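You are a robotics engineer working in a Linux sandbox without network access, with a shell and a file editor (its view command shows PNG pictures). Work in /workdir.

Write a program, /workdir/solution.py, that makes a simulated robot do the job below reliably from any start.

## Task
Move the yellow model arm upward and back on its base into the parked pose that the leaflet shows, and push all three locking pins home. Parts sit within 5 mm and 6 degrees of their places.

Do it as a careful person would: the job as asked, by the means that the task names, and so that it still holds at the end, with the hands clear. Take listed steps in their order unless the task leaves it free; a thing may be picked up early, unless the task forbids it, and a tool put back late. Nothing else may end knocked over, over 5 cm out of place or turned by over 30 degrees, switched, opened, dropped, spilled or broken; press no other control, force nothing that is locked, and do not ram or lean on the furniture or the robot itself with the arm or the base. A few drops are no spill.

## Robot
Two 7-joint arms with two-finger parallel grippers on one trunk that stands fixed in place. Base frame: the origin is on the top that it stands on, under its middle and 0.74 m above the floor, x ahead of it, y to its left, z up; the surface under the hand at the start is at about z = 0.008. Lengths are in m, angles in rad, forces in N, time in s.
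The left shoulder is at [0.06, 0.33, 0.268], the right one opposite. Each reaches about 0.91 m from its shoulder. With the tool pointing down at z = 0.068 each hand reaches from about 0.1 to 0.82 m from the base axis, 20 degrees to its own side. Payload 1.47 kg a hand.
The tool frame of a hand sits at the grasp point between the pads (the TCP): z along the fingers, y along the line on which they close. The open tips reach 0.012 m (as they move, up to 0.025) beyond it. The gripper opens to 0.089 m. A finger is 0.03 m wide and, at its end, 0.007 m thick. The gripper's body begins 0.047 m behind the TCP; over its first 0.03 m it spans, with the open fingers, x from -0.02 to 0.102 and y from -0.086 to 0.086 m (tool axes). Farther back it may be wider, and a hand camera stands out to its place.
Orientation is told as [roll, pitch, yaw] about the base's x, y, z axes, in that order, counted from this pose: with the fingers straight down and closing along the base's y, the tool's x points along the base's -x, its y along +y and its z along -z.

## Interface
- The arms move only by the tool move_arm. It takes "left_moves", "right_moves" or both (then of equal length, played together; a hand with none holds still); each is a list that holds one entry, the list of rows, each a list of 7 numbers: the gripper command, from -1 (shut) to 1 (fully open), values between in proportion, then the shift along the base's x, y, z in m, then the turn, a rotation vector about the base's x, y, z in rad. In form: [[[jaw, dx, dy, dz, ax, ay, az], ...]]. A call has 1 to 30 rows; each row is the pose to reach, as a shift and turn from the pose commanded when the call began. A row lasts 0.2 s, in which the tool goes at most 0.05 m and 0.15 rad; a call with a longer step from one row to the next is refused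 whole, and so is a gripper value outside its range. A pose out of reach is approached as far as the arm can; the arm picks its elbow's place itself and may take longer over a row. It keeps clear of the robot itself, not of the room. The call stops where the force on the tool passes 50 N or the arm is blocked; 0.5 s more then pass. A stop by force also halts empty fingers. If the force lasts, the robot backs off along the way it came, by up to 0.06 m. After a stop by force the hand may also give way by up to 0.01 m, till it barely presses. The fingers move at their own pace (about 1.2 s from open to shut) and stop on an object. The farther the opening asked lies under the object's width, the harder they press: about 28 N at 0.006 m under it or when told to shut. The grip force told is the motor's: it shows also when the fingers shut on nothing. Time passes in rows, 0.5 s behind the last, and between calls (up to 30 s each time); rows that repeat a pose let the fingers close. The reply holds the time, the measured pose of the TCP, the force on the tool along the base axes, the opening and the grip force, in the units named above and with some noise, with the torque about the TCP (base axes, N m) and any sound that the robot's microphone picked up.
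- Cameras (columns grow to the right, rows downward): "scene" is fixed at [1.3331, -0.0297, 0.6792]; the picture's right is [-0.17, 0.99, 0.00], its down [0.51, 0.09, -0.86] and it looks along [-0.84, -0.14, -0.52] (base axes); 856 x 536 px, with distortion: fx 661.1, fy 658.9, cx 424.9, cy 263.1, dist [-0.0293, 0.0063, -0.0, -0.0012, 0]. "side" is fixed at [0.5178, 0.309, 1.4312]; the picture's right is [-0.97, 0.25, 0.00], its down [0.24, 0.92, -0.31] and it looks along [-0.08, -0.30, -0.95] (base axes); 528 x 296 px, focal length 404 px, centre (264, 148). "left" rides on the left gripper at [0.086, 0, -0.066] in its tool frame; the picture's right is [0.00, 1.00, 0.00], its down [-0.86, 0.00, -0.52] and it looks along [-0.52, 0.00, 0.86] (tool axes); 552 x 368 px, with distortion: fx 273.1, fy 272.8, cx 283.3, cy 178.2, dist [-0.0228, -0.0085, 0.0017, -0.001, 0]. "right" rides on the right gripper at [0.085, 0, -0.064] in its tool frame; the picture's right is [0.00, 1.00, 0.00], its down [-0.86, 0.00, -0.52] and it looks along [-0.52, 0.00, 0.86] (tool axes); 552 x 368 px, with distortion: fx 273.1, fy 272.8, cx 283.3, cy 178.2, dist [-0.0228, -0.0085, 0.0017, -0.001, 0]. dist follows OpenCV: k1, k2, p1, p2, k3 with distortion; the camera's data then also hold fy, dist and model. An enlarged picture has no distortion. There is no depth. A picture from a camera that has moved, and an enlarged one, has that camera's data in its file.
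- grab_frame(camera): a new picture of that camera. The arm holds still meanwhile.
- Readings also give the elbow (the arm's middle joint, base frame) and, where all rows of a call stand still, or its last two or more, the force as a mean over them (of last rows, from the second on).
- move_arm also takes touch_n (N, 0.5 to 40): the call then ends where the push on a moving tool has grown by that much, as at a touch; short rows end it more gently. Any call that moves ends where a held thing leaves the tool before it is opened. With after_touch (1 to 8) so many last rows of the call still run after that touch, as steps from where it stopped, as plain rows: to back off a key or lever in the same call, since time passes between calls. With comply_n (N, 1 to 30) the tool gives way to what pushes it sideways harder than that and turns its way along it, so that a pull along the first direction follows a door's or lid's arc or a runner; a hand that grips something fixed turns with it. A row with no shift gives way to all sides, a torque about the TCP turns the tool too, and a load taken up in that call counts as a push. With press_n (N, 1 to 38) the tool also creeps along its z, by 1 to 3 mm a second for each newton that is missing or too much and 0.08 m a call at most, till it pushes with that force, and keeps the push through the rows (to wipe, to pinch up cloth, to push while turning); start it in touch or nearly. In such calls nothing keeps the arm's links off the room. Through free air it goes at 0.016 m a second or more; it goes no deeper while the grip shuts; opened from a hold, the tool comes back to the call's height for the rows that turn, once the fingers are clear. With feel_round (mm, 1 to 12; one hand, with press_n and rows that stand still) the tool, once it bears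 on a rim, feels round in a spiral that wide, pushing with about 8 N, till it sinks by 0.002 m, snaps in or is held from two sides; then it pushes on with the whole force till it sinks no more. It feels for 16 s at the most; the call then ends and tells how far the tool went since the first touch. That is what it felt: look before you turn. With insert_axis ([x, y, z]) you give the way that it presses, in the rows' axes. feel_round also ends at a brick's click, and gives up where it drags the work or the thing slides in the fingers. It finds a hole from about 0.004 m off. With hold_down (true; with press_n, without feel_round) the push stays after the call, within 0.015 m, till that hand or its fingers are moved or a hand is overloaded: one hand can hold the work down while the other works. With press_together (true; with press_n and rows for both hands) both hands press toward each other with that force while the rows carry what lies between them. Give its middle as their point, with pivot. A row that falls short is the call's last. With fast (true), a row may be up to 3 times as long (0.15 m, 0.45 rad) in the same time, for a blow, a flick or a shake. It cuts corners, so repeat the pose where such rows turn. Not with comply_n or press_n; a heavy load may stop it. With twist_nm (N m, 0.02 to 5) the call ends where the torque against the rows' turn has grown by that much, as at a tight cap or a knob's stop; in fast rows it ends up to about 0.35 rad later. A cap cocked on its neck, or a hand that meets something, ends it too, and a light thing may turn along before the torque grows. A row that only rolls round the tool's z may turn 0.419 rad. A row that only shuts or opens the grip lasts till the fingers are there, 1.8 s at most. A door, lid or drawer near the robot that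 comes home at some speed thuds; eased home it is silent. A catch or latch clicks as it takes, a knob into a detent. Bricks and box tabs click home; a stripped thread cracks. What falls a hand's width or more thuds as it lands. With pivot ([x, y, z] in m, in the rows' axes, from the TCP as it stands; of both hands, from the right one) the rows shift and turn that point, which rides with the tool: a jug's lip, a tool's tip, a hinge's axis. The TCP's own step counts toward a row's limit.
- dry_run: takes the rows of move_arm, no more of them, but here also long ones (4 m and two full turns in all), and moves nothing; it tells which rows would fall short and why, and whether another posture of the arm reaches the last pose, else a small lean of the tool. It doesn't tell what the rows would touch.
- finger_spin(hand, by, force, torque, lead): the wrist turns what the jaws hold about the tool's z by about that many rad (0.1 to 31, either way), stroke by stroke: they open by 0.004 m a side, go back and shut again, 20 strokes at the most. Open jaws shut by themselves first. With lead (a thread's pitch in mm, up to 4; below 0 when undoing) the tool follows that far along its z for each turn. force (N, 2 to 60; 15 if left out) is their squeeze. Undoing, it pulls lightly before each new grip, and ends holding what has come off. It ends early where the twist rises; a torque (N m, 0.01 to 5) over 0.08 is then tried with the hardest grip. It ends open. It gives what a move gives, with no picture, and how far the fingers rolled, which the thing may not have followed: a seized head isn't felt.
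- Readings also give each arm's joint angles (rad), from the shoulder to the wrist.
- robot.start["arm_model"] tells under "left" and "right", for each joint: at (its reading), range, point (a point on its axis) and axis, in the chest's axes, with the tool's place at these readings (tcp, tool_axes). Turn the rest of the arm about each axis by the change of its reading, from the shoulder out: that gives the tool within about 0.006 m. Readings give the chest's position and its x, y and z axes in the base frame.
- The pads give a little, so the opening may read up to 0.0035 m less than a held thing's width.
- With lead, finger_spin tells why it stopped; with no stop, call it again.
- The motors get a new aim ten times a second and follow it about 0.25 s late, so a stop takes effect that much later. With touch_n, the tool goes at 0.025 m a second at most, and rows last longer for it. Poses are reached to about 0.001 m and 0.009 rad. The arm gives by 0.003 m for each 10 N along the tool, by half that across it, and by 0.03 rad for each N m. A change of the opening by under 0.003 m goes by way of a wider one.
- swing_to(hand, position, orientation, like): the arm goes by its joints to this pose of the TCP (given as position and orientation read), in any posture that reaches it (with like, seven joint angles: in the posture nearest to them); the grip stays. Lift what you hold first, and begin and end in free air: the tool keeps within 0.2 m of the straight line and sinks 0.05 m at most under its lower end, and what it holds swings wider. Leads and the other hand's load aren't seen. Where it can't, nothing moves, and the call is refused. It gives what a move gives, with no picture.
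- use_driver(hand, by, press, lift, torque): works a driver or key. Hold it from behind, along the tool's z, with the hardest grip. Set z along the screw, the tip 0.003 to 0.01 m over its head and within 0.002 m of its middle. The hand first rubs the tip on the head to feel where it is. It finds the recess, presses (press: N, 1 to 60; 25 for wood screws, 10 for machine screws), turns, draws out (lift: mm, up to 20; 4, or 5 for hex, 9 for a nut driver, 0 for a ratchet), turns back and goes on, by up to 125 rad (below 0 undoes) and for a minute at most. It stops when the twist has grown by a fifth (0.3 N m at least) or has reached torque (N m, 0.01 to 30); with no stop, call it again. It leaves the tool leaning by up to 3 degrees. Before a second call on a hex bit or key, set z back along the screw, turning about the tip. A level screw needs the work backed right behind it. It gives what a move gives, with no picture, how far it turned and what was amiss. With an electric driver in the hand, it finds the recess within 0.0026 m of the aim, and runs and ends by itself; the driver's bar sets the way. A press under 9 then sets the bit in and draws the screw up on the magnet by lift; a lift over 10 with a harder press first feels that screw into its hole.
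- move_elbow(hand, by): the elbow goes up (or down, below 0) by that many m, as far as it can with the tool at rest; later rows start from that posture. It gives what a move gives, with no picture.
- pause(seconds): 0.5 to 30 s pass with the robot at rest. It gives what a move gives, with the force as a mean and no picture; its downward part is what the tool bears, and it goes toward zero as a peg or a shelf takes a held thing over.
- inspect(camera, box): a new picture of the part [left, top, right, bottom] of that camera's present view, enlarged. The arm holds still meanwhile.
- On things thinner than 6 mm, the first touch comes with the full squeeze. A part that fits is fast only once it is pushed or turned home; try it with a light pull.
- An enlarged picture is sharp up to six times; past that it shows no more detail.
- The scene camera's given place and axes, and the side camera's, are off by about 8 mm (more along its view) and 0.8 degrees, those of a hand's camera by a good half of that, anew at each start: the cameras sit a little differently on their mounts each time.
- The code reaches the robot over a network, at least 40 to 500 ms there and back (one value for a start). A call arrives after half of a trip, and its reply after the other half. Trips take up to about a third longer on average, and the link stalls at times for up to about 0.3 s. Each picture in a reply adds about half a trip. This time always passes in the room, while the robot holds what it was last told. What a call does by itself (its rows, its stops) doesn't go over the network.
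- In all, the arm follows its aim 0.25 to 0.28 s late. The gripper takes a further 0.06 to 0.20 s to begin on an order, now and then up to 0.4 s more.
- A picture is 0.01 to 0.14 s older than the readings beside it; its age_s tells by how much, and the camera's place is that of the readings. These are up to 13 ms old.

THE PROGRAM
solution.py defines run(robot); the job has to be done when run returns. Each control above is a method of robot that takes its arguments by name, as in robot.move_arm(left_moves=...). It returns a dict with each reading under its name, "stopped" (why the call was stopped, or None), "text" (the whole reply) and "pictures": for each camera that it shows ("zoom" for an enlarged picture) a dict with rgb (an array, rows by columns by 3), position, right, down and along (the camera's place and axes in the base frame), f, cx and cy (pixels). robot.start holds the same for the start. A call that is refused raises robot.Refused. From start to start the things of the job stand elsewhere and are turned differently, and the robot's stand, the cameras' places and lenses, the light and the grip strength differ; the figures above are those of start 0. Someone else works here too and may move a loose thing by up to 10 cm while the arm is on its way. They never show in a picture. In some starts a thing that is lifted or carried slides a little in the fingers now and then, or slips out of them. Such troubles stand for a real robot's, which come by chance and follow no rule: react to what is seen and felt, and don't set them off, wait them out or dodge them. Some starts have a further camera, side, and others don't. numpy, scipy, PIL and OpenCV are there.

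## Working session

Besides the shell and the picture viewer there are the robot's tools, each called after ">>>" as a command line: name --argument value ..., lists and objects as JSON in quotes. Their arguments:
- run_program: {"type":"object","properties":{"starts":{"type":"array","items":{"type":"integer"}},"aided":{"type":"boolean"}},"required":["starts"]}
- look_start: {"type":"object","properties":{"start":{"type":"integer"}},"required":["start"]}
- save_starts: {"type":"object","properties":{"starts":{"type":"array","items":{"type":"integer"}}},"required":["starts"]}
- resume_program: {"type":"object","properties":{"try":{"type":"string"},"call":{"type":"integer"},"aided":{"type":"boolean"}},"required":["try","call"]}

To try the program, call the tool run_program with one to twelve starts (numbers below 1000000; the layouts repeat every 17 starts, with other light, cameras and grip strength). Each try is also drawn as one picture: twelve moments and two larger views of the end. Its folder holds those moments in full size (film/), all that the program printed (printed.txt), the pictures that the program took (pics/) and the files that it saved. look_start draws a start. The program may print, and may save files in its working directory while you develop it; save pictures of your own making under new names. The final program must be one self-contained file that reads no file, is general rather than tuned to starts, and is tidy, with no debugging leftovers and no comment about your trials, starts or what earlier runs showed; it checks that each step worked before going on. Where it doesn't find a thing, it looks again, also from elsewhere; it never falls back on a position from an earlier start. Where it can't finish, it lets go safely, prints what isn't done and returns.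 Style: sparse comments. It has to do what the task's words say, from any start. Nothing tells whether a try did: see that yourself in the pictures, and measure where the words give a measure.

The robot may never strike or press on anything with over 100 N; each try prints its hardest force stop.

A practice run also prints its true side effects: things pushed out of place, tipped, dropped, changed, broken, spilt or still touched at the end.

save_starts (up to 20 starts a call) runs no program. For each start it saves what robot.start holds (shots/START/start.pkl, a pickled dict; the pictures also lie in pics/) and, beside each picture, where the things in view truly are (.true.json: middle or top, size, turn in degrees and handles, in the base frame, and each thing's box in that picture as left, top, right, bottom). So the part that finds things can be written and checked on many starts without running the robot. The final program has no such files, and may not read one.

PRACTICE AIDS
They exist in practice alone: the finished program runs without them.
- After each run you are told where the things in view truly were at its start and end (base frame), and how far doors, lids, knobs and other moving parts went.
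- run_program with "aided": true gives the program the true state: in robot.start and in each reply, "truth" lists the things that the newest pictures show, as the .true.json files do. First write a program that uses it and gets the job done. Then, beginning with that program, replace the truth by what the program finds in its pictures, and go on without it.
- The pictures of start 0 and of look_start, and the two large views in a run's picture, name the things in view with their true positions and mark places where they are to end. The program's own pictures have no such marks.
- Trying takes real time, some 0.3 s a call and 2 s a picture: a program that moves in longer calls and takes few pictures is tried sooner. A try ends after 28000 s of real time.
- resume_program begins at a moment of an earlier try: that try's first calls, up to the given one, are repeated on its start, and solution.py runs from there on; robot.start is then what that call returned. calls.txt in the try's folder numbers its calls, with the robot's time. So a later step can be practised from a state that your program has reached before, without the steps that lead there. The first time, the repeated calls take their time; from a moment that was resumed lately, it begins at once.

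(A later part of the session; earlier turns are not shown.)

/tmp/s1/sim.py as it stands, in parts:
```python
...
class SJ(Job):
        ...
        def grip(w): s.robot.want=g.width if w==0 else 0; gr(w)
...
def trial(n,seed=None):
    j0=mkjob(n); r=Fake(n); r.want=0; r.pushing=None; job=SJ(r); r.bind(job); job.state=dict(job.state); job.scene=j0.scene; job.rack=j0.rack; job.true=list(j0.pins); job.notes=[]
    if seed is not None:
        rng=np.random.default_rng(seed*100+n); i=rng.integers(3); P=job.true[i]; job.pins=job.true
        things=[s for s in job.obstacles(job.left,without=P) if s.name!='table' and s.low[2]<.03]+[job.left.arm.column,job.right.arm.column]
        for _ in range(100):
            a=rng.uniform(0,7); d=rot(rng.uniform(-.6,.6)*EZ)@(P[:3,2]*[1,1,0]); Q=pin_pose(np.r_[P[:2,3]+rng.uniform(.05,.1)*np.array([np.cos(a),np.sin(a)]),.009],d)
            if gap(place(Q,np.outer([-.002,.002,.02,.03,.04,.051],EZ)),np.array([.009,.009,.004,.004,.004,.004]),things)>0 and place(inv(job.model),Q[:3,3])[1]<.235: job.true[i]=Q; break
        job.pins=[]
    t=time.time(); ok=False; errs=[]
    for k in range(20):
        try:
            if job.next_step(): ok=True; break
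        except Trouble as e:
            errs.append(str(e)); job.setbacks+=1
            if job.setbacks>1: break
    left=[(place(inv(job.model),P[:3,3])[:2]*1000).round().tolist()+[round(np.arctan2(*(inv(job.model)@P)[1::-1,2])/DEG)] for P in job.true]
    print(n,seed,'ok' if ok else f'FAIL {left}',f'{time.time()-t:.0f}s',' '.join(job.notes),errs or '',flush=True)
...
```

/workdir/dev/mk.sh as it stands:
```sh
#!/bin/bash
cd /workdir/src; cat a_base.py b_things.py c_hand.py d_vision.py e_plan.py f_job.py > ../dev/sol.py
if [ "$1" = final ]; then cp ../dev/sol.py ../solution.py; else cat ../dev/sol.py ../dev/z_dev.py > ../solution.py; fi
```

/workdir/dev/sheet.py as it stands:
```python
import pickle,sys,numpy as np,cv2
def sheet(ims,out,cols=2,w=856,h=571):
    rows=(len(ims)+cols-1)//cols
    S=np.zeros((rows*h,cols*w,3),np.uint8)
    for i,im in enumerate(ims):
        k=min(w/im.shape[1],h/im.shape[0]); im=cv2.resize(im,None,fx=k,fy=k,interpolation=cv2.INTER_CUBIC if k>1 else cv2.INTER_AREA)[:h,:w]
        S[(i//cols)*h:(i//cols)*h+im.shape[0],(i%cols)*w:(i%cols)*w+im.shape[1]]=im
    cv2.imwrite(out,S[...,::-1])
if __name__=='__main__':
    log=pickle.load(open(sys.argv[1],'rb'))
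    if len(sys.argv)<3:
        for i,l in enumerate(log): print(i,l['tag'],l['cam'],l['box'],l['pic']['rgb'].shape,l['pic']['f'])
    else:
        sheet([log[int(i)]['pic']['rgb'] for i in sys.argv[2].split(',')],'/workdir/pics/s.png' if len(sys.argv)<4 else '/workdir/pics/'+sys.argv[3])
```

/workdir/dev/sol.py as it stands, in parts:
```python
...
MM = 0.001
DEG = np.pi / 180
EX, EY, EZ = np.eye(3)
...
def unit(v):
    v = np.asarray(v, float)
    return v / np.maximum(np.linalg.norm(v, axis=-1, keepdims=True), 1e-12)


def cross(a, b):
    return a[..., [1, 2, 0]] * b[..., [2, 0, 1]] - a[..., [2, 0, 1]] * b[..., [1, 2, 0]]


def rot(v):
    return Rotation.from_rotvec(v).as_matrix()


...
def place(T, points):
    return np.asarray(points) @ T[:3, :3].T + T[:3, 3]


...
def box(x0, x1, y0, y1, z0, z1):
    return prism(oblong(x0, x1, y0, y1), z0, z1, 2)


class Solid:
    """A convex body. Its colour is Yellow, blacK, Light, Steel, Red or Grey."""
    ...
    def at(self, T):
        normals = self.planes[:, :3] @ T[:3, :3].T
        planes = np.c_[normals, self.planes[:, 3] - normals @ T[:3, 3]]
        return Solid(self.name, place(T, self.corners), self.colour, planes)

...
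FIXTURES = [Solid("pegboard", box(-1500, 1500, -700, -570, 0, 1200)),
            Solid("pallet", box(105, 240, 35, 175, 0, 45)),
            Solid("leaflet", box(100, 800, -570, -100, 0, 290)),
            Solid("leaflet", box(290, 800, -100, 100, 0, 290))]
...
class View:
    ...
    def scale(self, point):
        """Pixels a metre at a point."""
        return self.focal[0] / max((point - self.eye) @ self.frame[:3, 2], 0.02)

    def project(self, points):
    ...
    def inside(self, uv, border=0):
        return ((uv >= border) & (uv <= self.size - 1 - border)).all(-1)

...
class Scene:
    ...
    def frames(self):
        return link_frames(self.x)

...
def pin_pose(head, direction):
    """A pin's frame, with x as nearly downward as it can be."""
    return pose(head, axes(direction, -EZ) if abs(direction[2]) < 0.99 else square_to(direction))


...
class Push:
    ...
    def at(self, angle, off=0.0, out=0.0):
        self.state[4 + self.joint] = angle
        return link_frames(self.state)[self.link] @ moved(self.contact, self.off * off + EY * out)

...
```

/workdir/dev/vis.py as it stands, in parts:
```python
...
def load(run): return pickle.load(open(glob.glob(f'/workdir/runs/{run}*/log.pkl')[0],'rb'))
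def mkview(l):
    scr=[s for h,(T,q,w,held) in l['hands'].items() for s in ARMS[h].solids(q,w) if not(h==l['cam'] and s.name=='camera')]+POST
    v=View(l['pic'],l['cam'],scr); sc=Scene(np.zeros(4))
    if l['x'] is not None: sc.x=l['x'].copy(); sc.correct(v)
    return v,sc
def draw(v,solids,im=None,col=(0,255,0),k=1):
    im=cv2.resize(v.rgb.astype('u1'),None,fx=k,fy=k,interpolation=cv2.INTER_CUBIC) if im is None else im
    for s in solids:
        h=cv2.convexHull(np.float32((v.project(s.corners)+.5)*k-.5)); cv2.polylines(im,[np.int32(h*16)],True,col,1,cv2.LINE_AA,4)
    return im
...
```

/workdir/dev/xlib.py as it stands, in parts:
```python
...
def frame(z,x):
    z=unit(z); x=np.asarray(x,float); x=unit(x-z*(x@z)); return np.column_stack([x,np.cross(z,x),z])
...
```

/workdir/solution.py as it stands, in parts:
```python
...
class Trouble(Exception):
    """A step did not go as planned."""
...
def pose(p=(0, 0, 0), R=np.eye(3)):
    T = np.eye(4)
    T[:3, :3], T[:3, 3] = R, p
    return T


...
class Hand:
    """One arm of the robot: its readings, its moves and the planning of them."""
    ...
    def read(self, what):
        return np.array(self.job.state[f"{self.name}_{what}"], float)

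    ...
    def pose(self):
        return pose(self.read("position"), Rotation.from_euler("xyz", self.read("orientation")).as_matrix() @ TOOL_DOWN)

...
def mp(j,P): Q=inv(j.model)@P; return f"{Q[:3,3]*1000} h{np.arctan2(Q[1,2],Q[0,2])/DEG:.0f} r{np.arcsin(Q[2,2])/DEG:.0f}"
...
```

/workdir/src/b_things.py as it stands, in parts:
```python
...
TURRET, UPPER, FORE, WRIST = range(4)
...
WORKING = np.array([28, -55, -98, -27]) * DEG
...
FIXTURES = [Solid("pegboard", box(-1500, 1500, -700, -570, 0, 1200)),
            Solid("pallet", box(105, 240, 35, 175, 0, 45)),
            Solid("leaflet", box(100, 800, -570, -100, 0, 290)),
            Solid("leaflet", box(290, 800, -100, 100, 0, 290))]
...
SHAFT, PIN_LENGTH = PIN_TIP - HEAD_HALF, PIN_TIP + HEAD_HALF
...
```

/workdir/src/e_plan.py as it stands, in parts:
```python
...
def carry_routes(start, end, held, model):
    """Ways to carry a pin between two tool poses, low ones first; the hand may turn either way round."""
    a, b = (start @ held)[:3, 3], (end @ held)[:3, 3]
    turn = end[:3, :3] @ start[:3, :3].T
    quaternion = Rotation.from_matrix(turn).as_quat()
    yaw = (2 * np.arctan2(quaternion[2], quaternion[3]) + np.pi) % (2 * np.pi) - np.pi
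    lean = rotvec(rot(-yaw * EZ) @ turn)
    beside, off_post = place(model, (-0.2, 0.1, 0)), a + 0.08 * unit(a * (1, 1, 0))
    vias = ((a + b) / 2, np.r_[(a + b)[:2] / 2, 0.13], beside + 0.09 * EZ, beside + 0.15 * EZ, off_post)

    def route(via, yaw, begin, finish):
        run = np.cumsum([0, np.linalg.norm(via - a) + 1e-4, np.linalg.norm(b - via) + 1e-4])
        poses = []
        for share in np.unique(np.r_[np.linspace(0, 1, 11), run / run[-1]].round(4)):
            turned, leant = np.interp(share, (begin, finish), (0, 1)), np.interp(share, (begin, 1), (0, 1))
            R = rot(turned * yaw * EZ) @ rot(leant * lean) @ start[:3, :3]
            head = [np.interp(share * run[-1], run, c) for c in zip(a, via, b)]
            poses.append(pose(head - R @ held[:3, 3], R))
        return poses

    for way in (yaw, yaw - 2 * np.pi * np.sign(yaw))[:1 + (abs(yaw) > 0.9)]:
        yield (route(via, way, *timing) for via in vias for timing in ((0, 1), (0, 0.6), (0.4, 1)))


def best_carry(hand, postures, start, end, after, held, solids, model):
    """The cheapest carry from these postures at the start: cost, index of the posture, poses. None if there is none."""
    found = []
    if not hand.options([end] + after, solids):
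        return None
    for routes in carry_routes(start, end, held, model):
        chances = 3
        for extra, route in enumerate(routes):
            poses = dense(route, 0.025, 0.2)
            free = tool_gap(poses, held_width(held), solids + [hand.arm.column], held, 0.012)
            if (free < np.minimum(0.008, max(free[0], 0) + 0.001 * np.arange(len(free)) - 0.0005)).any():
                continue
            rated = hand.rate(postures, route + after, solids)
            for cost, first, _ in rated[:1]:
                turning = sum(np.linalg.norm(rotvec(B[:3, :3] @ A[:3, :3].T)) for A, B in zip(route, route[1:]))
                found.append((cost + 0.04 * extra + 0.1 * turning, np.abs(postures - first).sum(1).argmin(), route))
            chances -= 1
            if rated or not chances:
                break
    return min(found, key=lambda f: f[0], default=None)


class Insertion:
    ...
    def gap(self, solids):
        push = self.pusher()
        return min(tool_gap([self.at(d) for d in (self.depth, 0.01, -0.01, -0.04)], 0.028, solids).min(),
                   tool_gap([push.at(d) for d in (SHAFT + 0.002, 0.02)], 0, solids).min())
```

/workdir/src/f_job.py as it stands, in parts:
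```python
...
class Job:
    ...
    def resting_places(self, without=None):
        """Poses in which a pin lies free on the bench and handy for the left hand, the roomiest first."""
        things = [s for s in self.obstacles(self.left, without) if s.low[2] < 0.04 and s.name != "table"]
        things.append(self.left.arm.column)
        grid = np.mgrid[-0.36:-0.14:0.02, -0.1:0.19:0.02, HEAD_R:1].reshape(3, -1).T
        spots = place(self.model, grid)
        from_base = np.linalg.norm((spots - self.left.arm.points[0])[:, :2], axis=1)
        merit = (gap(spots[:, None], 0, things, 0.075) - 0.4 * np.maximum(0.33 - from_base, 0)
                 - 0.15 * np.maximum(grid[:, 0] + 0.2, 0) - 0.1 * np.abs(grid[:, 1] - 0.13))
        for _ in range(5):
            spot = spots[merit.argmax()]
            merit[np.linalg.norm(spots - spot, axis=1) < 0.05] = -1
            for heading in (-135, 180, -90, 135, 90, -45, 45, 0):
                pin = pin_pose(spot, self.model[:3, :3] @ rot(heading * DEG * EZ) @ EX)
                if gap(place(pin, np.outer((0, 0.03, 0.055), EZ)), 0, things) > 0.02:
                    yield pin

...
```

```bash
cd /workdir; python - <<'EOF'
p='src/f_job.py'; s=open(p).read()
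s=s.replace("- 0.1 * np.abs(grid[:, 1] - 0.13))","- 0.1 * np.abs(grid[:, 1] - 0.13)\n                 - np.maximum(grid[:, 1] - 0.14, 0))")
open(p,'w').write(s)
EOF
cat > dev/z_drop.py <<'EOF'

_go=Hand.go; DROPPED=set(); RNG=np.random.default_rng(7)
def go(self,poses,**k):
    j=self.job; index=len(j.entered)
    if k.get('turn')==0.14 and index not in DROPPED:
        DROPPED.add(index); rng=np.random.default_rng(int(j.state['time_s']*10)); n=int(len(poses)*rng.uniform(.65,1.0))+1
        _go(self,poses[:n],**k); print('DROP',index,mp(j,self.pose@self.held)); self.grip(0.03); self.grip(0)
        raise Trouble('dropped for practice')
    return _go(self,poses,**k)
Hand.go=go
EOF
dev/mk.sh; cat dev/z_drop.py >> solution.py; cd dev;  export OMP_NUM_THREADS=1; (python sim.py 0 1 2 3 4 5 6 7 8 > /tmp/a.txt &  python sim.py 9 10 11 12 13 14 15 16 > /tmp/b.txt; wait); cat /tmp/a.txt /tmp/b.txt | cut -c1-160
```

```text
0 None ok 20s L(-211,153,16) L(-360,6,-135) L(-202,-83,149) 
1 None ok 57s L(-197,116,103) L(-271,-36,178)shiftE1.1 L(-180,140,180) L(-102,-133,180)shiftE0.8 L(-180,140,180) 
2 None ok 11s L(-145,167,163) L(-228,143,164) L(-235,-15,-153) 
3 None ok 56s L(-182,-134,-27)shift0.3 L(-160,-40,135) L(-216,127,-4)shift0.0 L(-180,140,-135) L(-118,22,91)shiftE1.1 L(-180,140,180) 
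4 None ok 22s L(-222,188,-137) L(-372,134,-32)shift0.5 L(-180,140,90) L(-253,-58,1)shift2.1 L(-180,140,-135) 
5 None ok 6s L(-167,104,77) L(-343,173,132) L(-194,-121,70)shift0.3 L(-260,120,-90) 
6 None ok 10s L(-192,-99,67) L(-154,115,167)shift0.0 L(-260,140,-135) L(-322,-62,-33)shift0.9 L(-260,140,-135) 
7 None ok 8s L(-210,192,-169) L(-297,180,-15) L(-143,-61,-111)shift0.3 L(-260,140,90) 
8 None ok 27s L(-221,159,-168) L(-168,-87,-3)shift0.0 L(-180,140,-135) R(-392,151,-7)shift0.3 L(-180,140,180) 
9 None ok 7s L(-211,233,-87) L(-234,182,-74) L(-345,141,91) 
10 None ok 13s L(-195,153,93) L(-124,118,-52) L(-394,12,-55)shiftE1.1 L(-180,140,135) 
11 None ok 15s L(-149,139,10) L(-338,186,-91) L(-231,-34,155) 
12 None ok 10s L(-354,36,109) L(-212,-135,-132) L(-402,22,-33)shift0.3 L(-260,140,135) 
13 None ok 12s L(-285,-64,-167) L(-171,-47,-114) L(-181,3,-145)shift1.2 L(-260,140,-135) 
14 None ok 16s L(-176,123,148) L(-321,124,30)shift0.3 L(-180,140,180) L(-434,-10,-14)shift0.3 L(-180,140,-135) 
15 None ok 9s L(-141,-20,63) L(-281,270,-113) L(-349,46,-132) 
16 None ok 14s L(-206,-55,34) L(-295,151,87) L(-185,128,2) 
```

>>> run_program --starts '[19,26,28,33]' --aided true

```text
start 19: the program ran to its end; ended at 1264 s after 814 calls; force stops 0; side effects: ma pin2 on the floor; picture: runs/020_start19/film.png
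truly, at the start (base frame, m): locking pin middle [0.127, 0.049, 0.009], turned 72.0 degrees; locking pin middle [0.254, 0.169, 0.009], turned 29.0 degrees; locking pin middle [0.33, 0.127, 0.009], turned 28.0 degrees; model forearm middle [0.468, -0.174, 0.196], turned to -98.0 degrees (shut -148.0, open -60.0); model wrist middle [0.522, -0.162, 0.08], turned to -27.0 degrees (shut -50.0, open 35.0); model upper arm middle [0.389, -0.12, 0.172], turned to -55.0 degrees (shut -55.0, open 18.0); model turret middle [0.319, -0.121, 0.1], turned to 28.0 degrees (shut -40.0, open 60.0); locking pin rack middle [0.191, 0.092, 0.017], turned 135.0 degrees
truly, at the end (base frame, m): locking pin middle [0.328, -0.097, 0.157], turned 136.0 degrees; locking pin middle [0.326, -0.039, 0.062], turned -100.0 degrees; locking pin middle [0.334, 0.304, -0.731], turned 56.0 degrees; leaflet middle [0.461, -0.607, 0.133], turned 131.0 degrees; model wrist middle [0.386, -0.158, 0.198], turned to 34.7 degrees (shut -50.0, open 35.0)
truly, parts that move: model forearm turns from -148 (shut) to -60 (open) degrees: -98 at the start, -148.3 to -98 on the way, -148.3 at the end; model wrist turns from -50 (shut) to 35 (open) degrees: -27 at the start, -27.2 to 35.3 on the way, 34.7 at the end; model upper arm turns from -55 (shut) to 18 (open) degrees: -55 at the start, -55 to 18.3 on the way, 18.3 at the end; model turret turns from -40 (shut) to 60 (open) degrees: 28 at the start, 0 to 29.1 on the way, 0 at the end
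DROP 0 [-70.3  75.9 147.2] h104 r-73
dropped for practice
DROP 1 [-25.4 121.1 148.9] h-109 r-0
dropped for practice
no loose pin is to be seen
no loose pin is to be seen
no loose pin is to be seen
no loose pin is to be seen
no loose pin is to be seen
no loose pin is to be seen
no loose pin is to be seen
no loose pin is to be seen
no loose pin is to be seen
no loose pin is to be seen
no loose pin is to be seen
no loose pin is to be seen
no loose pin is to be seen
no loose pin is to be seen
no loose pin is to be seen
Not done: pushing the elbow pin home

start 26: the program ran to its end; ended at 1013 s after 704 calls; force stops 0; side effects: ma pin0 on the floor; picture: runs/020_start26/film.png
truly, at the start (base frame, m): locking pin middle [0.267, 0.175, 0.009], turned -44.0 degrees; locking pin middle [0.349, 0.091, 0.009], turned 151.0 degrees; locking pin middle [0.397, 0.114, 0.009], turned 138.0 degrees; model upper arm middle [0.46, -0.19, 0.172], turned to -55.0 degrees (shut -55.0, open 18.0); model forearm middle [0.538, -0.245, 0.196], turned to -98.0 degrees (shut -148.0, open -60.0); model turret middle [0.39, -0.192, 0.1], turned to 28.0 degrees (shut -40.0, open 60.0); model wrist middle [0.593, -0.233, 0.08], turned to -27.0 degrees (shut -50.0, open 35.0); locking pin rack middle [0.262, 0.021, 0.017], turned 135.0 degrees
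truly, at the end (base frame, m): locking pin middle [0.82, 0.233, -0.731], turned -54.0 degrees; locking pin middle [0.398, -0.168, 0.157], turned -45.0 degrees; locking pin middle [0.396, -0.111, 0.062], turned -169.0 degrees; model wrist middle [0.456, -0.228, 0.197], turned to 34.2 degrees (shut -50.0, open 35.0); leaflet middle [0.58, -0.616, 0.133], turned 144.0 degrees; model forearm middle [0.364, -0.175, 0.268], turned to -148.3 degrees (shut -148.0, open -60.0); model upper arm middle [0.388, -0.158, 0.201], turned to 18.3 degrees (shut -55.0, open 18.0)
truly, parts that move: model upper arm turns from -55 (shut) to 18 (open) degrees: -55 at the start, -55 to 18.3 on the way, 18.3 at the end; model forearm turns from -148 (shut) to -60 (open) degrees: -98 at the start, -148.3 to -98 on the way, -148.3 at the end; model turret turns from -40 (shut) to 60 (open) degrees: 28 at the start, 0 to 29.8 on the way, 0 at the end; model wrist turns from -50 (shut) to 35 (open) degrees: -27 at the start, -27.9 to 34.8 on the way, 34.2 at the end
DROP 0 [-138.2   78.8  137.1] h120 r-45
dropped for practice
   # 188 stopped in row 3 (left hand): the held thing left the tool; the commanded pose is now the measured one []
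the left hand was stopped: stopped in row 3 (left hand): the held thing left the tool; the commanded pose is now the measured one
   # 243 stopped in row 8 (left hand): the held thing left the tool; the commanded pose is now the measured one []
DROP 2 [-59.3 119.8 241.9] h-95 r-1
dropped for practice
no loose pin is to be seen
no loose pin is to be seen
no loose pin is to be seen
no loose pin is to be seen
no loose pin is to be seen
no loose pin is to be seen
no loose pin is to be seen
no loose pin is to be seen
no loose pin is to be seen
no loose pin is to be seen
no loose pin is to be seen
no loose pin is to be seen
no loose pin is to be seen
no loose pin is to be seen
Not done: pushing the elbow pin home

start 28: the program ran to its end; ended at 669 s after 441 calls; force stops 0; side effects: none; picture: runs/020_start28/film.png
truly, at the start (base frame, m): locking pin middle [0.407, 0.007, 0.011], turned -125.0 degrees; locking pin middle [0.273, 0.171, 0.009], turned 134.0 degrees; locking pin middle [0.201, -0.024, 0.009], turned 20.0 degrees; model upper arm middle [0.46, -0.19, 0.172], turned to -55.0 degrees (shut -55.0, open 18.0); model forearm middle [0.538, -0.245, 0.196], turned to -98.0 degrees (shut -148.0, open -60.0); model turret middle [0.39, -0.192, 0.1], turned to 28.0 degrees (shut -40.0, open 60.0); model wrist middle [0.593, -0.233, 0.08], turned to -27.0 degrees (shut -50.0, open 35.0); locking pin rack middle [0.262, 0.021, 0.017], turned 135.0 degrees
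truly, at the end (base frame, m): locking pin middle [0.398, -0.168, 0.157], turned 135.0 degrees; locking pin middle [0.585, -0.169, 0.017], turned 65.0 degrees; locking pin middle [0.396, -0.11, 0.062], turned -27.0 degrees; model wrist middle [0.456, -0.229, 0.197], turned to 34.4 degrees (shut -50.0, open 35.0); model forearm middle [0.364, -0.175, 0.268], turned to -148.3 degrees (shut -148.0, open -60.0); leaflet middle [0.652, -0.64, 0.133], turned 139.0 degrees; model upper arm middle [0.388, -0.158, 0.201], turned to 18.3 degrees (shut -55.0, open 18.0)
truly, parts that move: model upper arm turns from -55 (shut) to 18 (open) degrees: -55 at the start, -55 to 18.3 on the way, 18.3 at the end; model forearm turns from -148 (shut) to -60 (open) degrees: -98 at the start, -148.3 to -98 on the way, -148.3 at the end; model turret turns from -40 (shut) to 60 (open) degrees: 28 at the start, -0.1 to 29.9 on the way, -0.1 at the end; model wrist turns from -50 (shut) to 35 (open) degrees: -27 at the start, -27.7 to 34.9 on the way, 34.4 at the end
DROP 0 [-60.6  61.2 157.3] h119 r-80
dropped for practice
   # 114 stopped in row 8 (left hand): the held thing left the tool; the commanded pose is now the measured one []
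the left hand was stopped: stopped in row 8 (left hand): the held thing left the tool; the commanded pose is now the measured one
DROP 1 [-34.7 120.8 149. ] h-95 r-0
dropped for practice
no hand gets at a loose pin
no hand gets at a loose pin
no hand gets at a loose pin
no hand gets at a loose pin
no hand gets at a loose pin
no hand gets at a loose pin
no hand gets at a loose pin
no hand gets at a loose pin
no hand gets at a loose pin
no hand gets at a loose pin
no hand gets at a loose pin
no hand gets at a loose pin
no hand gets at a loose pin
no hand gets at a loose pin
Not done: pushing the elbow pin home

start 33: the program ran to its end; ended at 1041 s after 715 calls; force stops 0; side effects: ma pin1 on the floor; picture: runs/020_start33/film.png
truly, at the start (base frame, m): locking pin middle [0.233, -0.081, 0.009], turned -101.0 degrees; locking pin middle [0.372, 0.022, 0.009], turned -133.0 degrees; locking pin middle [0.311, 0.146, 0.009], turned -48.0 degrees; model upper arm middle [0.46, -0.19, 0.172], turned to -55.0 degrees (shut -55.0, open 18.0); model turret middle [0.39, -0.192, 0.1], turned to 28.0 degrees (shut -40.0, open 60.0); model forearm middle [0.538, -0.245, 0.196], turned to -98.0 degrees (shut -148.0, open -60.0); model wrist middle [0.593, -0.233, 0.08], turned to -27.0 degrees (shut -50.0, open 35.0); locking pin rack middle [0.262, 0.021, 0.017], turned 135.0 degrees
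truly, at the end (base frame, m): locking pin middle [0.398, -0.168, 0.157], turned -44.0 degrees; locking pin middle [0.396, -0.111, 0.062], turned -35.0 degrees; model wrist middle [0.456, -0.228, 0.197], turned to 34.0 degrees (shut -50.0, open 35.0); model forearm middle [0.364, -0.175, 0.268], turned to -148.3 degrees (shut -148.0, open -60.0); leaflet middle [0.62, -0.641, 0.133], turned 135.0 degrees; model upper arm middle [0.388, -0.158, 0.201], turned to 18.3 degrees (shut -55.0, open 18.0)
truly, parts that move: model upper arm turns from -55 (shut) to 18 (open) degrees: -55 at the start, -55 to 18.3 on the way, 18.3 at the end; model turret turns from -40 (shut) to 60 (open) degrees: 28 at the start, -0.1 to 29.9 on the way, -0 at the end; model forearm turns from -148 (shut) to -60 (open) degrees: -98 at the start, -148.3 to -98 on the way, -148.3 at the end; model wrist turns from -50 (shut) to 35 (open) degrees: -27 at the start, -27.8 to 35 on the way, 34 at the end
DROP 0 [-105.9   72.9  137.7] h102 r-72
dropped for practice
DROP 1 [-63.1 121.8 131. ] h-62 r-0
dropped for practice
no loose pin is to be seen
no loose pin is to be seen
no loose pin is to be seen
no loose pin is to be seen
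no loose pin is to be seen
no loose pin is to be seen
no loose pin is to be seen
no loose pin is to be seen
no loose pin is to be seen
no loose pin is to be seen
no loose pin is to be seen
no loose pin is to be seen
no loose pin is to be seen
no loose pin is to be seen
no loose pin is to be seen
Not done: pushing the elbow pin home
```

```bash
cd /workdir; grep -B6 "# 243" runs/020_start26/trace.txt | cut -c1-150; grep -A3 "DROP\|left the tool; the commanded pose is now the measured one \[" runs/020_*/trace.txt | grep "DROP\|measure_pin\|# " | cut -c10-120; cd dev; cat > t15.py <<'EOF'
from vis import *
import sys
PAL=[Solid("pallet", place(pose(np.array([172,105,0])*MM,rot(28*DEG*EZ)),box(-50,50,-40,40,8,20)))]
ims=[]
for run,pick in (('020_start28',None),('019_start12',0),('018_start7',1),('019_start15',3)):
    L=load(run); c=[]
    for i,l in enumerate(L):
        if l['x'] is None or l['cam']!='left' or i<8 and pick is None: continue
        v,sc=mkview(l); P=place(sc.frames[0],np.array([.172,.105,.02]))
        if v.inside(v.project(P),50) and (P-v.eye)@v.frame[:3,2]>.05 and i>5: c.append((v.scale(P),i))
    for _,i in sorted(c)[::-1][:1 if pick is not None else 3]:
        v,sc=mkview(L[i]); print(run,i,L[i]['tag']); P=place(sc.frames[0],np.array([.172,.105,.02])); k=3
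        im=draw(v,[s.at(sc.frames[0]) for s in PAL+FIXTURES[1:2]],k=k); u=(v.project(P)*k).astype(int); h=int(.12*v.scale(P)*k)
        ims.append(im[max(u[1]-h,0):u[1]+h,max(u[0]-h,0):u[0]+h])
sheet(ims,'/workdir/pics/s.png',3,500,500)
EOF
python t15.py
```

```text
[225 367s cpu0.2] scan left  pins 1 rack [-239.9   49.4]
[225 367s cpu0.0] calibrate left  
   grasp left [-136.9   58.1    9.3] h115 r-2 tilt 0 way [1. 0. 0.] roll 0 open 0.032 cost 0.00 [ 1.1  0.1 -0.2  2.2  0.1  0.7  2.1]
[233 382s cpu0.1] measure_pin left  [-136.9   57.6    9.3] h115 r-1 err [-0.1  0.5  0.6] tilt 89.0/85 yaw -71.6
[233 382s cpu0.3] scan left  pins 1 rack [-240.5   50.5]
[239 392s cpu0.4] pick left  True w 0.0177
   # 243 stopped in row 8 (left hand): the held thing left the tool; the commanded pose is now the measured one []
start19/trace.txt:DROP 0 [-70.3  75.9 147.2] h104 r-73
start19/trace.txt-[102 176s cpu0.1] measure_pin left  [-267.4   92.7    9.3] h145 r0 err [0.2 0.6 0.2] tilt 89.
start19/trace.txt-[103 176s cpu0.4] measure_pin left  [-221.2  205.7    9.3] h170 r0 err [0.9 1.2 0. ] tilt 89.
start19/trace.txt:DROP 1 [-25.4 121.1 148.9] h-109 r-0
start26/trace.txt:DROP 0 [-138.2   78.8  137.1] h120 r-45
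start26/trace.txt-[120 182s cpu0.1] measure_pin left  [-136.9   58.1    9.3] h115 r-2 err [0.1 0.9 0. ] tilt 87
start26/trace.txt:   # 188 stopped in row 3 (left hand): the held thing left the tool; the commanded pose is no
start26/trace.txt-[194 310s cpu0.2] measure_pin left  [-202.2  -62.8    9.3] h-4 r0 err [0.1 0.5 0. ] tilt 89.9
start26/trace.txt:   # 243 stopped in row 8 (left hand): the held thing left the tool; the commanded pose is no
start26/trace.txt:DROP 2 [-59.3 119.8 241.9] h-95 r-1
start28/trace.txt:DROP 0 [-60.6  61.2 157.3] h119 r-80
start28/trace.txt-[99 159s cpu0.1] measure_pin left  [-167.6    9.1    9. ] h68 r0 err [0.2 0.5 0.1] tilt 89.8/
start28/trace.txt:   # 114 stopped in row 8 (left hand): the held thing left the tool; the commanded pose is no
start28/trace.txt-[118 190s cpu0.5] measure_pin left  [-163.5   90.2    9. ] h-90 r0 err [-0.3 -0.3  0.2] tilt 
start28/trace.txt:DROP 1 [-34.7 120.8 149. ] h-95 r-0
start28/trace.txt-[188 298s cpu0.4] measure_pin left  None
start33/trace.txt:DROP 0 [-105.9   72.9  137.7] h102 r-72
start33/trace.txt-[96 158s cpu0.1] measure_pin left  [-158.9   21.2    9.1] h2 r1 err [-0.   0.7 -0.6] tilt 88.
start33/trace.txt:DROP 1 [-63.1 121.8 131. ] h-62 r-0
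020_start28 86 measure_pin
020_start28 67 measure_pin
020_start28 59 scan
019_start12 38 look_at_model
018_start7 46 look_at_model
019_start15 20 scan
```

View /workdir/pics/s.png

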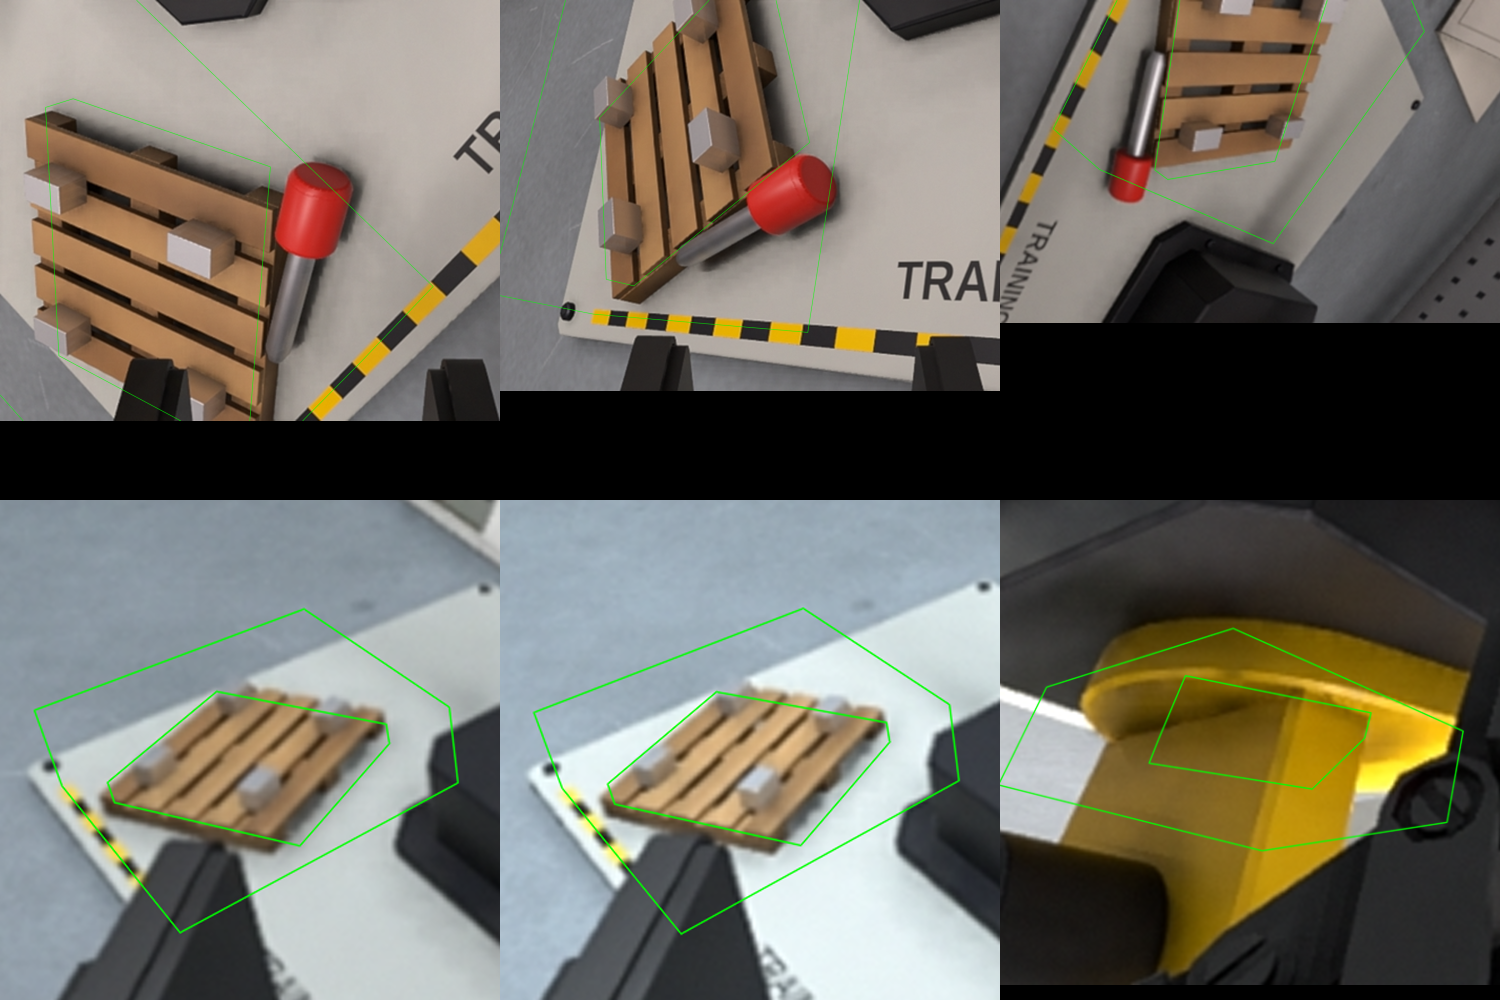

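```bash
cd /workdir/dev; sed -i 's/^PAL=.*/PAL=[Solid("pallet", place(pose(np.array([175,101,0])*MM,rot(28*DEG*EZ)),c)) for c in (box(-45,45,-45,45,8,23),box(-39,39,-39,39,22,35))]/; s/PAL+FIXTURES\[1:2\]/PAL/; s/(.019_start12.,0),(.018_start7.,1),(.019_start15.,3)/("018_start7",1),("019_start14",1),("020_start33",1)/' t15.py; python t15.py
```

```text
020_start28 86 measure_pin
020_start28 67 measure_pin
020_start28 59 scan
018_start7 46 look_at_model
019_start14 48 scan
020_start33 128 scan
```

View /workdir/pics/s.png

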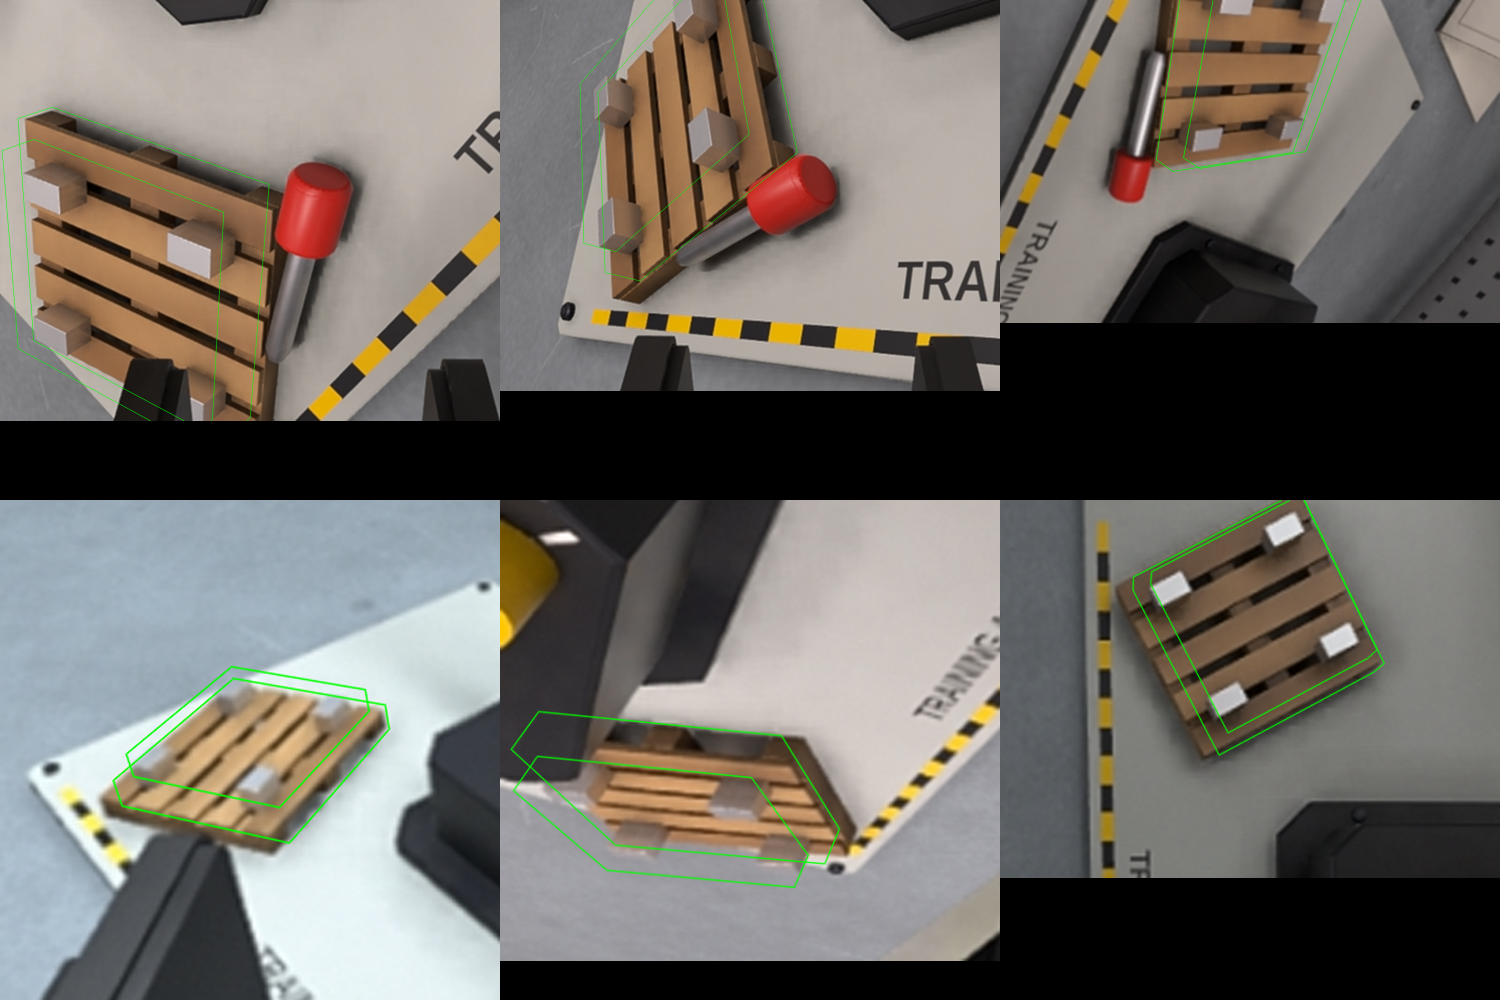

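```bash
cd /workdir; python - <<'EOF'
p='src/b_things.py'; s=open(p).read()
s=s.replace('''            Solid("pallet", box(105, 240, 35, 175, 0, 45)),
''','''            Solid("pallet", box(157, 249, -34, 58, 0, 21) @ rot(-WORKING[TURRET] * EZ)),
            Solid("pallet", box(164, 242, -27, 51, 0, 33) @ rot(-WORKING[TURRET] * EZ)),
''')
open(p,'w').write(s)
p='src/e_plan.py'; s=open(p).read()
a=s.index('    beside, off_post'); b=s.index('def best_carry')
s=s[:a]+'''    beside, off_post = place(model, (-0.17, 0.11, 0)), a + 0.08 * unit(a * (1, 1, 0))
    vias = [(a + b) / 2, np.r_[(a + b)[:2] / 2, 0.13], beside + 0.1 * EZ, beside + 0.15 * EZ, off_post]
    timings = [(0, 1), (0, 0.5), (0.4, 1)]
    styles = list(product(vias, timings))
    if b[2] > a[2] + 0.04:
        styles = [(beside + height * EZ, (0, 0.5)) for height in (a[2], 0.1)] + styles

    def route(via, yaw, timing):
        poses = []
        for share in np.linspace(0, 1, 11):
            turned = np.interp(share, timing, (0, 1))
            R = rot(turned * yaw * EZ) @ rot(np.interp(share, (timing[0], 1), (0, 1)) * lean) @ start[:3, :3]
            head = [np.interp(share, (0, 0.5, 1), c) for c in zip(a, via, b)]
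            poses.append(pose(head - R @ held[:3, 3], R))
        return poses

    for way in (yaw, yaw - 2 * np.pi * np.sign(yaw))[:1 + (abs(yaw) > 0.9)]:
        yield (route(via, way, timing) for via, timing in styles)


'''+s[b:]
s=s.replace('''"""Ways to carry a pin between two tool poses, low ones first; the hand may turn either way round."""''','''"""Ways to carry a pin between two tool poses, those that keep it low first; the hand may turn either way round."""''')
open(p,'w').write(s)
EOF
dev/mk.sh; cd dev; python - <<'EOF'
s=open('sim.py').read()
s=s.replace("""        job.pins=[]
    t=time""","""        if seed>=100:
            tops=[s for s in things if s.name=='plate']
            for _ in range(1000):
                p=place(job.model,np.array([rng.uniform(-.4,.15),rng.uniform(-.15,.23),0])); d=rot(rng.uniform(0,7)*EZ)@EX; side=cross(d,EZ)
                z=.017 if gap(p[None]+.004*EZ,0,tops)<0 else .009; p[2]=z+.0002
                def free(p): return gap(place(pin_pose(p,d),np.outer([-.002,.002,.02,.03,.04,.051],EZ)),np.array([.009,.009,.004,.004,.004,.004]),things)>0
                if not free(p): continue
                k=next((k for k in range(150) if not free(p+side*(k+1)*.001)),None)
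                if k is not None and (z<.01 or gap((p+side*k*.001)[None]-.012*EZ,0,tops)<0): job.true[i]=pin_pose(p+side*k*.001,d); break
            job.true=[job.true[i]]; job.entered={0:SHAFT,1:SHAFT}; job.home={0,1}
        job.pins=[]
    t=time""")
s=s.replace("if job.setbacks>1: break","if job.setbacks>0: break")
open('sim.py','w').write(s)
EOF
export OMP_NUM_THREADS=1; (timeout 550 python sim.py 0 1 2 3 4 5 6 7 8 0:10{0..9} 0:11{0..9} > /tmp/a.txt & timeout 550 python sim.py 9 10 11 12 13 14 15 16 1:10{0..9} 1:11{0..9} > /tmp/b.txt; wait); cat /tmp/a.txt /tmp/b.txt | cut -c1-130
```

```text
0 None ok 8s L(-202,-83,149) L(-360,6,-135) L(-211,153,16) 
1 None ok 55s L(-197,116,103) L(-271,-36,178)shiftE1.1 L(-180,140,180) L(-102,-133,180)shift0.3 L(-180,140,90) 
2 None ok 11s L(-145,167,163) L(-228,143,164) L(-235,-15,-153) 
3 None ok 64s L(-182,-134,-27)shift0.3 L(-160,-40,135) L(-216,127,-4)shift0.0 L(-180,140,-135) L(-118,22,91)shiftE1.1 L(-180,140,1
4 None ok 26s L(-222,188,-137) L(-372,134,-32)shift0.5 L(-180,140,90) L(-253,-58,1)shift1.7 L(-180,140,90) 
5 None ok 5s L(-167,104,77) L(-343,173,132) L(-194,-121,70)shift0.3 L(-260,120,-90) 
6 None ok 10s L(-192,-99,67) L(-154,115,167)shift0.0 L(-260,140,-135) L(-322,-62,-33)shift0.9 L(-260,140,-135) 
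7 None ok 8s L(-210,192,-169) L(-297,180,-15) L(-143,-61,-111)shift0.3 L(-260,140,90) 
8 None ok 26s L(-221,159,-168) L(-168,-87,-3)shift0.0 L(-180,140,-135) L(-392,151,-7)shift0.8 L(-180,140,90) 
0 100 FAIL [[-380.0, -91.0, -59]] 1s  ['no hand gets at a loose pin']
0 101 ok 7s L(62,125,7) 
0 102 ok 3s L(-112,190,18) 
0 103 ok 7s L(-401,-64,-59)shift1.2 L(-260,140,-45) 
0 104 ok 4s L(33,196,53)shift1.2 L(-260,140,90) 
0 105 FAIL [[-385.0, -92.0, -52]] 1s  ['no hand gets at a loose pin']
0 106 ok 4s L(-270,10,-166)shiftE1.6 L(-260,140,180) 
0 107 FAIL [[25.0, -109.0, -155]] 20s  ['no hand gets at a loose pin']
0 108 ok 2s L(-338,61,33) 
0 109 FAIL [[73.0, 195.0, -6]] 0s  ['no hand gets at a loose pin']
0 110 ok 1s L(-502,162,-122) 
0 111 ok 1s L(-159,138,178) 
0 112 ok 1s L(-234,154,69) 
0 113 ok 3s L(-286,90,11)shiftE1.3 L(-260,140,180) 
0 114 ok 4s L(1,101,65)shift0.6 L(-260,140,90) 
0 115 ok 3s L(-254,10,-180)shiftE1.3 L(-260,140,180) 
0 116 ok 3s L(-115,149,109)shiftE1.3 L(-260,140,180) 
0 117 FAIL [[101.0, -12.0, -46]] 1s  ['no hand gets at a loose pin']
0 118 ok 1s L(-232,150,104) 
0 119 FAIL [[101.0, -58.0, -27]] 1s  ['no hand gets at a loose pin']
9 None ok 8s L(-211,233,-87) L(-234,182,-74) L(-345,141,91) 
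10 None ok 14s L(-195,153,93) L(-124,118,-52) L(-394,12,-55)shiftE1.1 L(-180,140,135) 
11 None ok 13s L(-149,139,10) L(-338,186,-91) L(-231,-34,155) 
12 None ok 11s L(-354,36,109) L(-212,-135,-132) L(-402,22,-33)shift0.3 L(-260,140,135) 
13 None ok 12s L(-285,-64,-167) L(-171,-47,-114) L(-181,3,-145)shift1.2 L(-260,140,-135) 
14 None ok 25s L(-176,123,148) L(-321,124,30)shift0.3 L(-180,140,180) L(-434,-10,-14)shift0.3 L(-180,140,-135) 
15 None ok 8s L(-141,-20,63) L(-281,270,-113) L(-349,46,-132) 
16 None ok 12s L(-206,-55,34) L(-295,151,87) L(-185,128,2) 
1 100 FAIL [[-423.0, 77.0, -160]] 1s  ['no hand gets at a loose pin']
1 101 ok 9s L(-320,45,145)shift2.2 L(-180,140,180) 
1 102 ok 18s L(47,-139,17)shift0.5 L(-220,-60,-90) 
1 103 ok 2s L(-158,111,-163) 
1 104 ok 10s L(151,26,111)shift1.4 L(-180,140,90) 
1 105 FAIL [[137.0, -90.0, 19]] 1s  ['no hand gets at a loose pin']
1 106 ok 10s L(-400,105,-152)shift0.6 L(-180,140,-135) 
1 107 ok 11s L(-160,69,-79)shiftE1.3 L(-180,140,90) 
1 108 ok 3s L(-335,-24,10) 
1 109 ok 10s L(-35,101,55)shift1.0 L(-180,140,90) 
1 110 ok 17s L(-249,-136,-44)shift2.6 L(-180,140,180) 
1 111 ok 2s L(-229,109,75) 
1 112 ok 9s L(-316,105,-23)shift0.6 L(-180,140,135) 
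1 113 FAIL [[-192.0, 6.0, 169]] 1s  ['no hand gets at a loose pin']
1 114 ok 2s L(-217,117,137) 
1 115 ok 9s L(-303,91,71)shift1.5 L(-180,140,-135) 
1 116 ok 9s R(-330,22,72)shift0.7 L(-180,140,-135) 
1 117 ok 16s L(-127,72,70)shift0.7 L(-180,140,90) 
1 118 FAIL [[-280.0, -97.0, -37]] 1s  ['no hand gets at a loose pin']
1 119 ok 7s L(-335,-25,30) 
```

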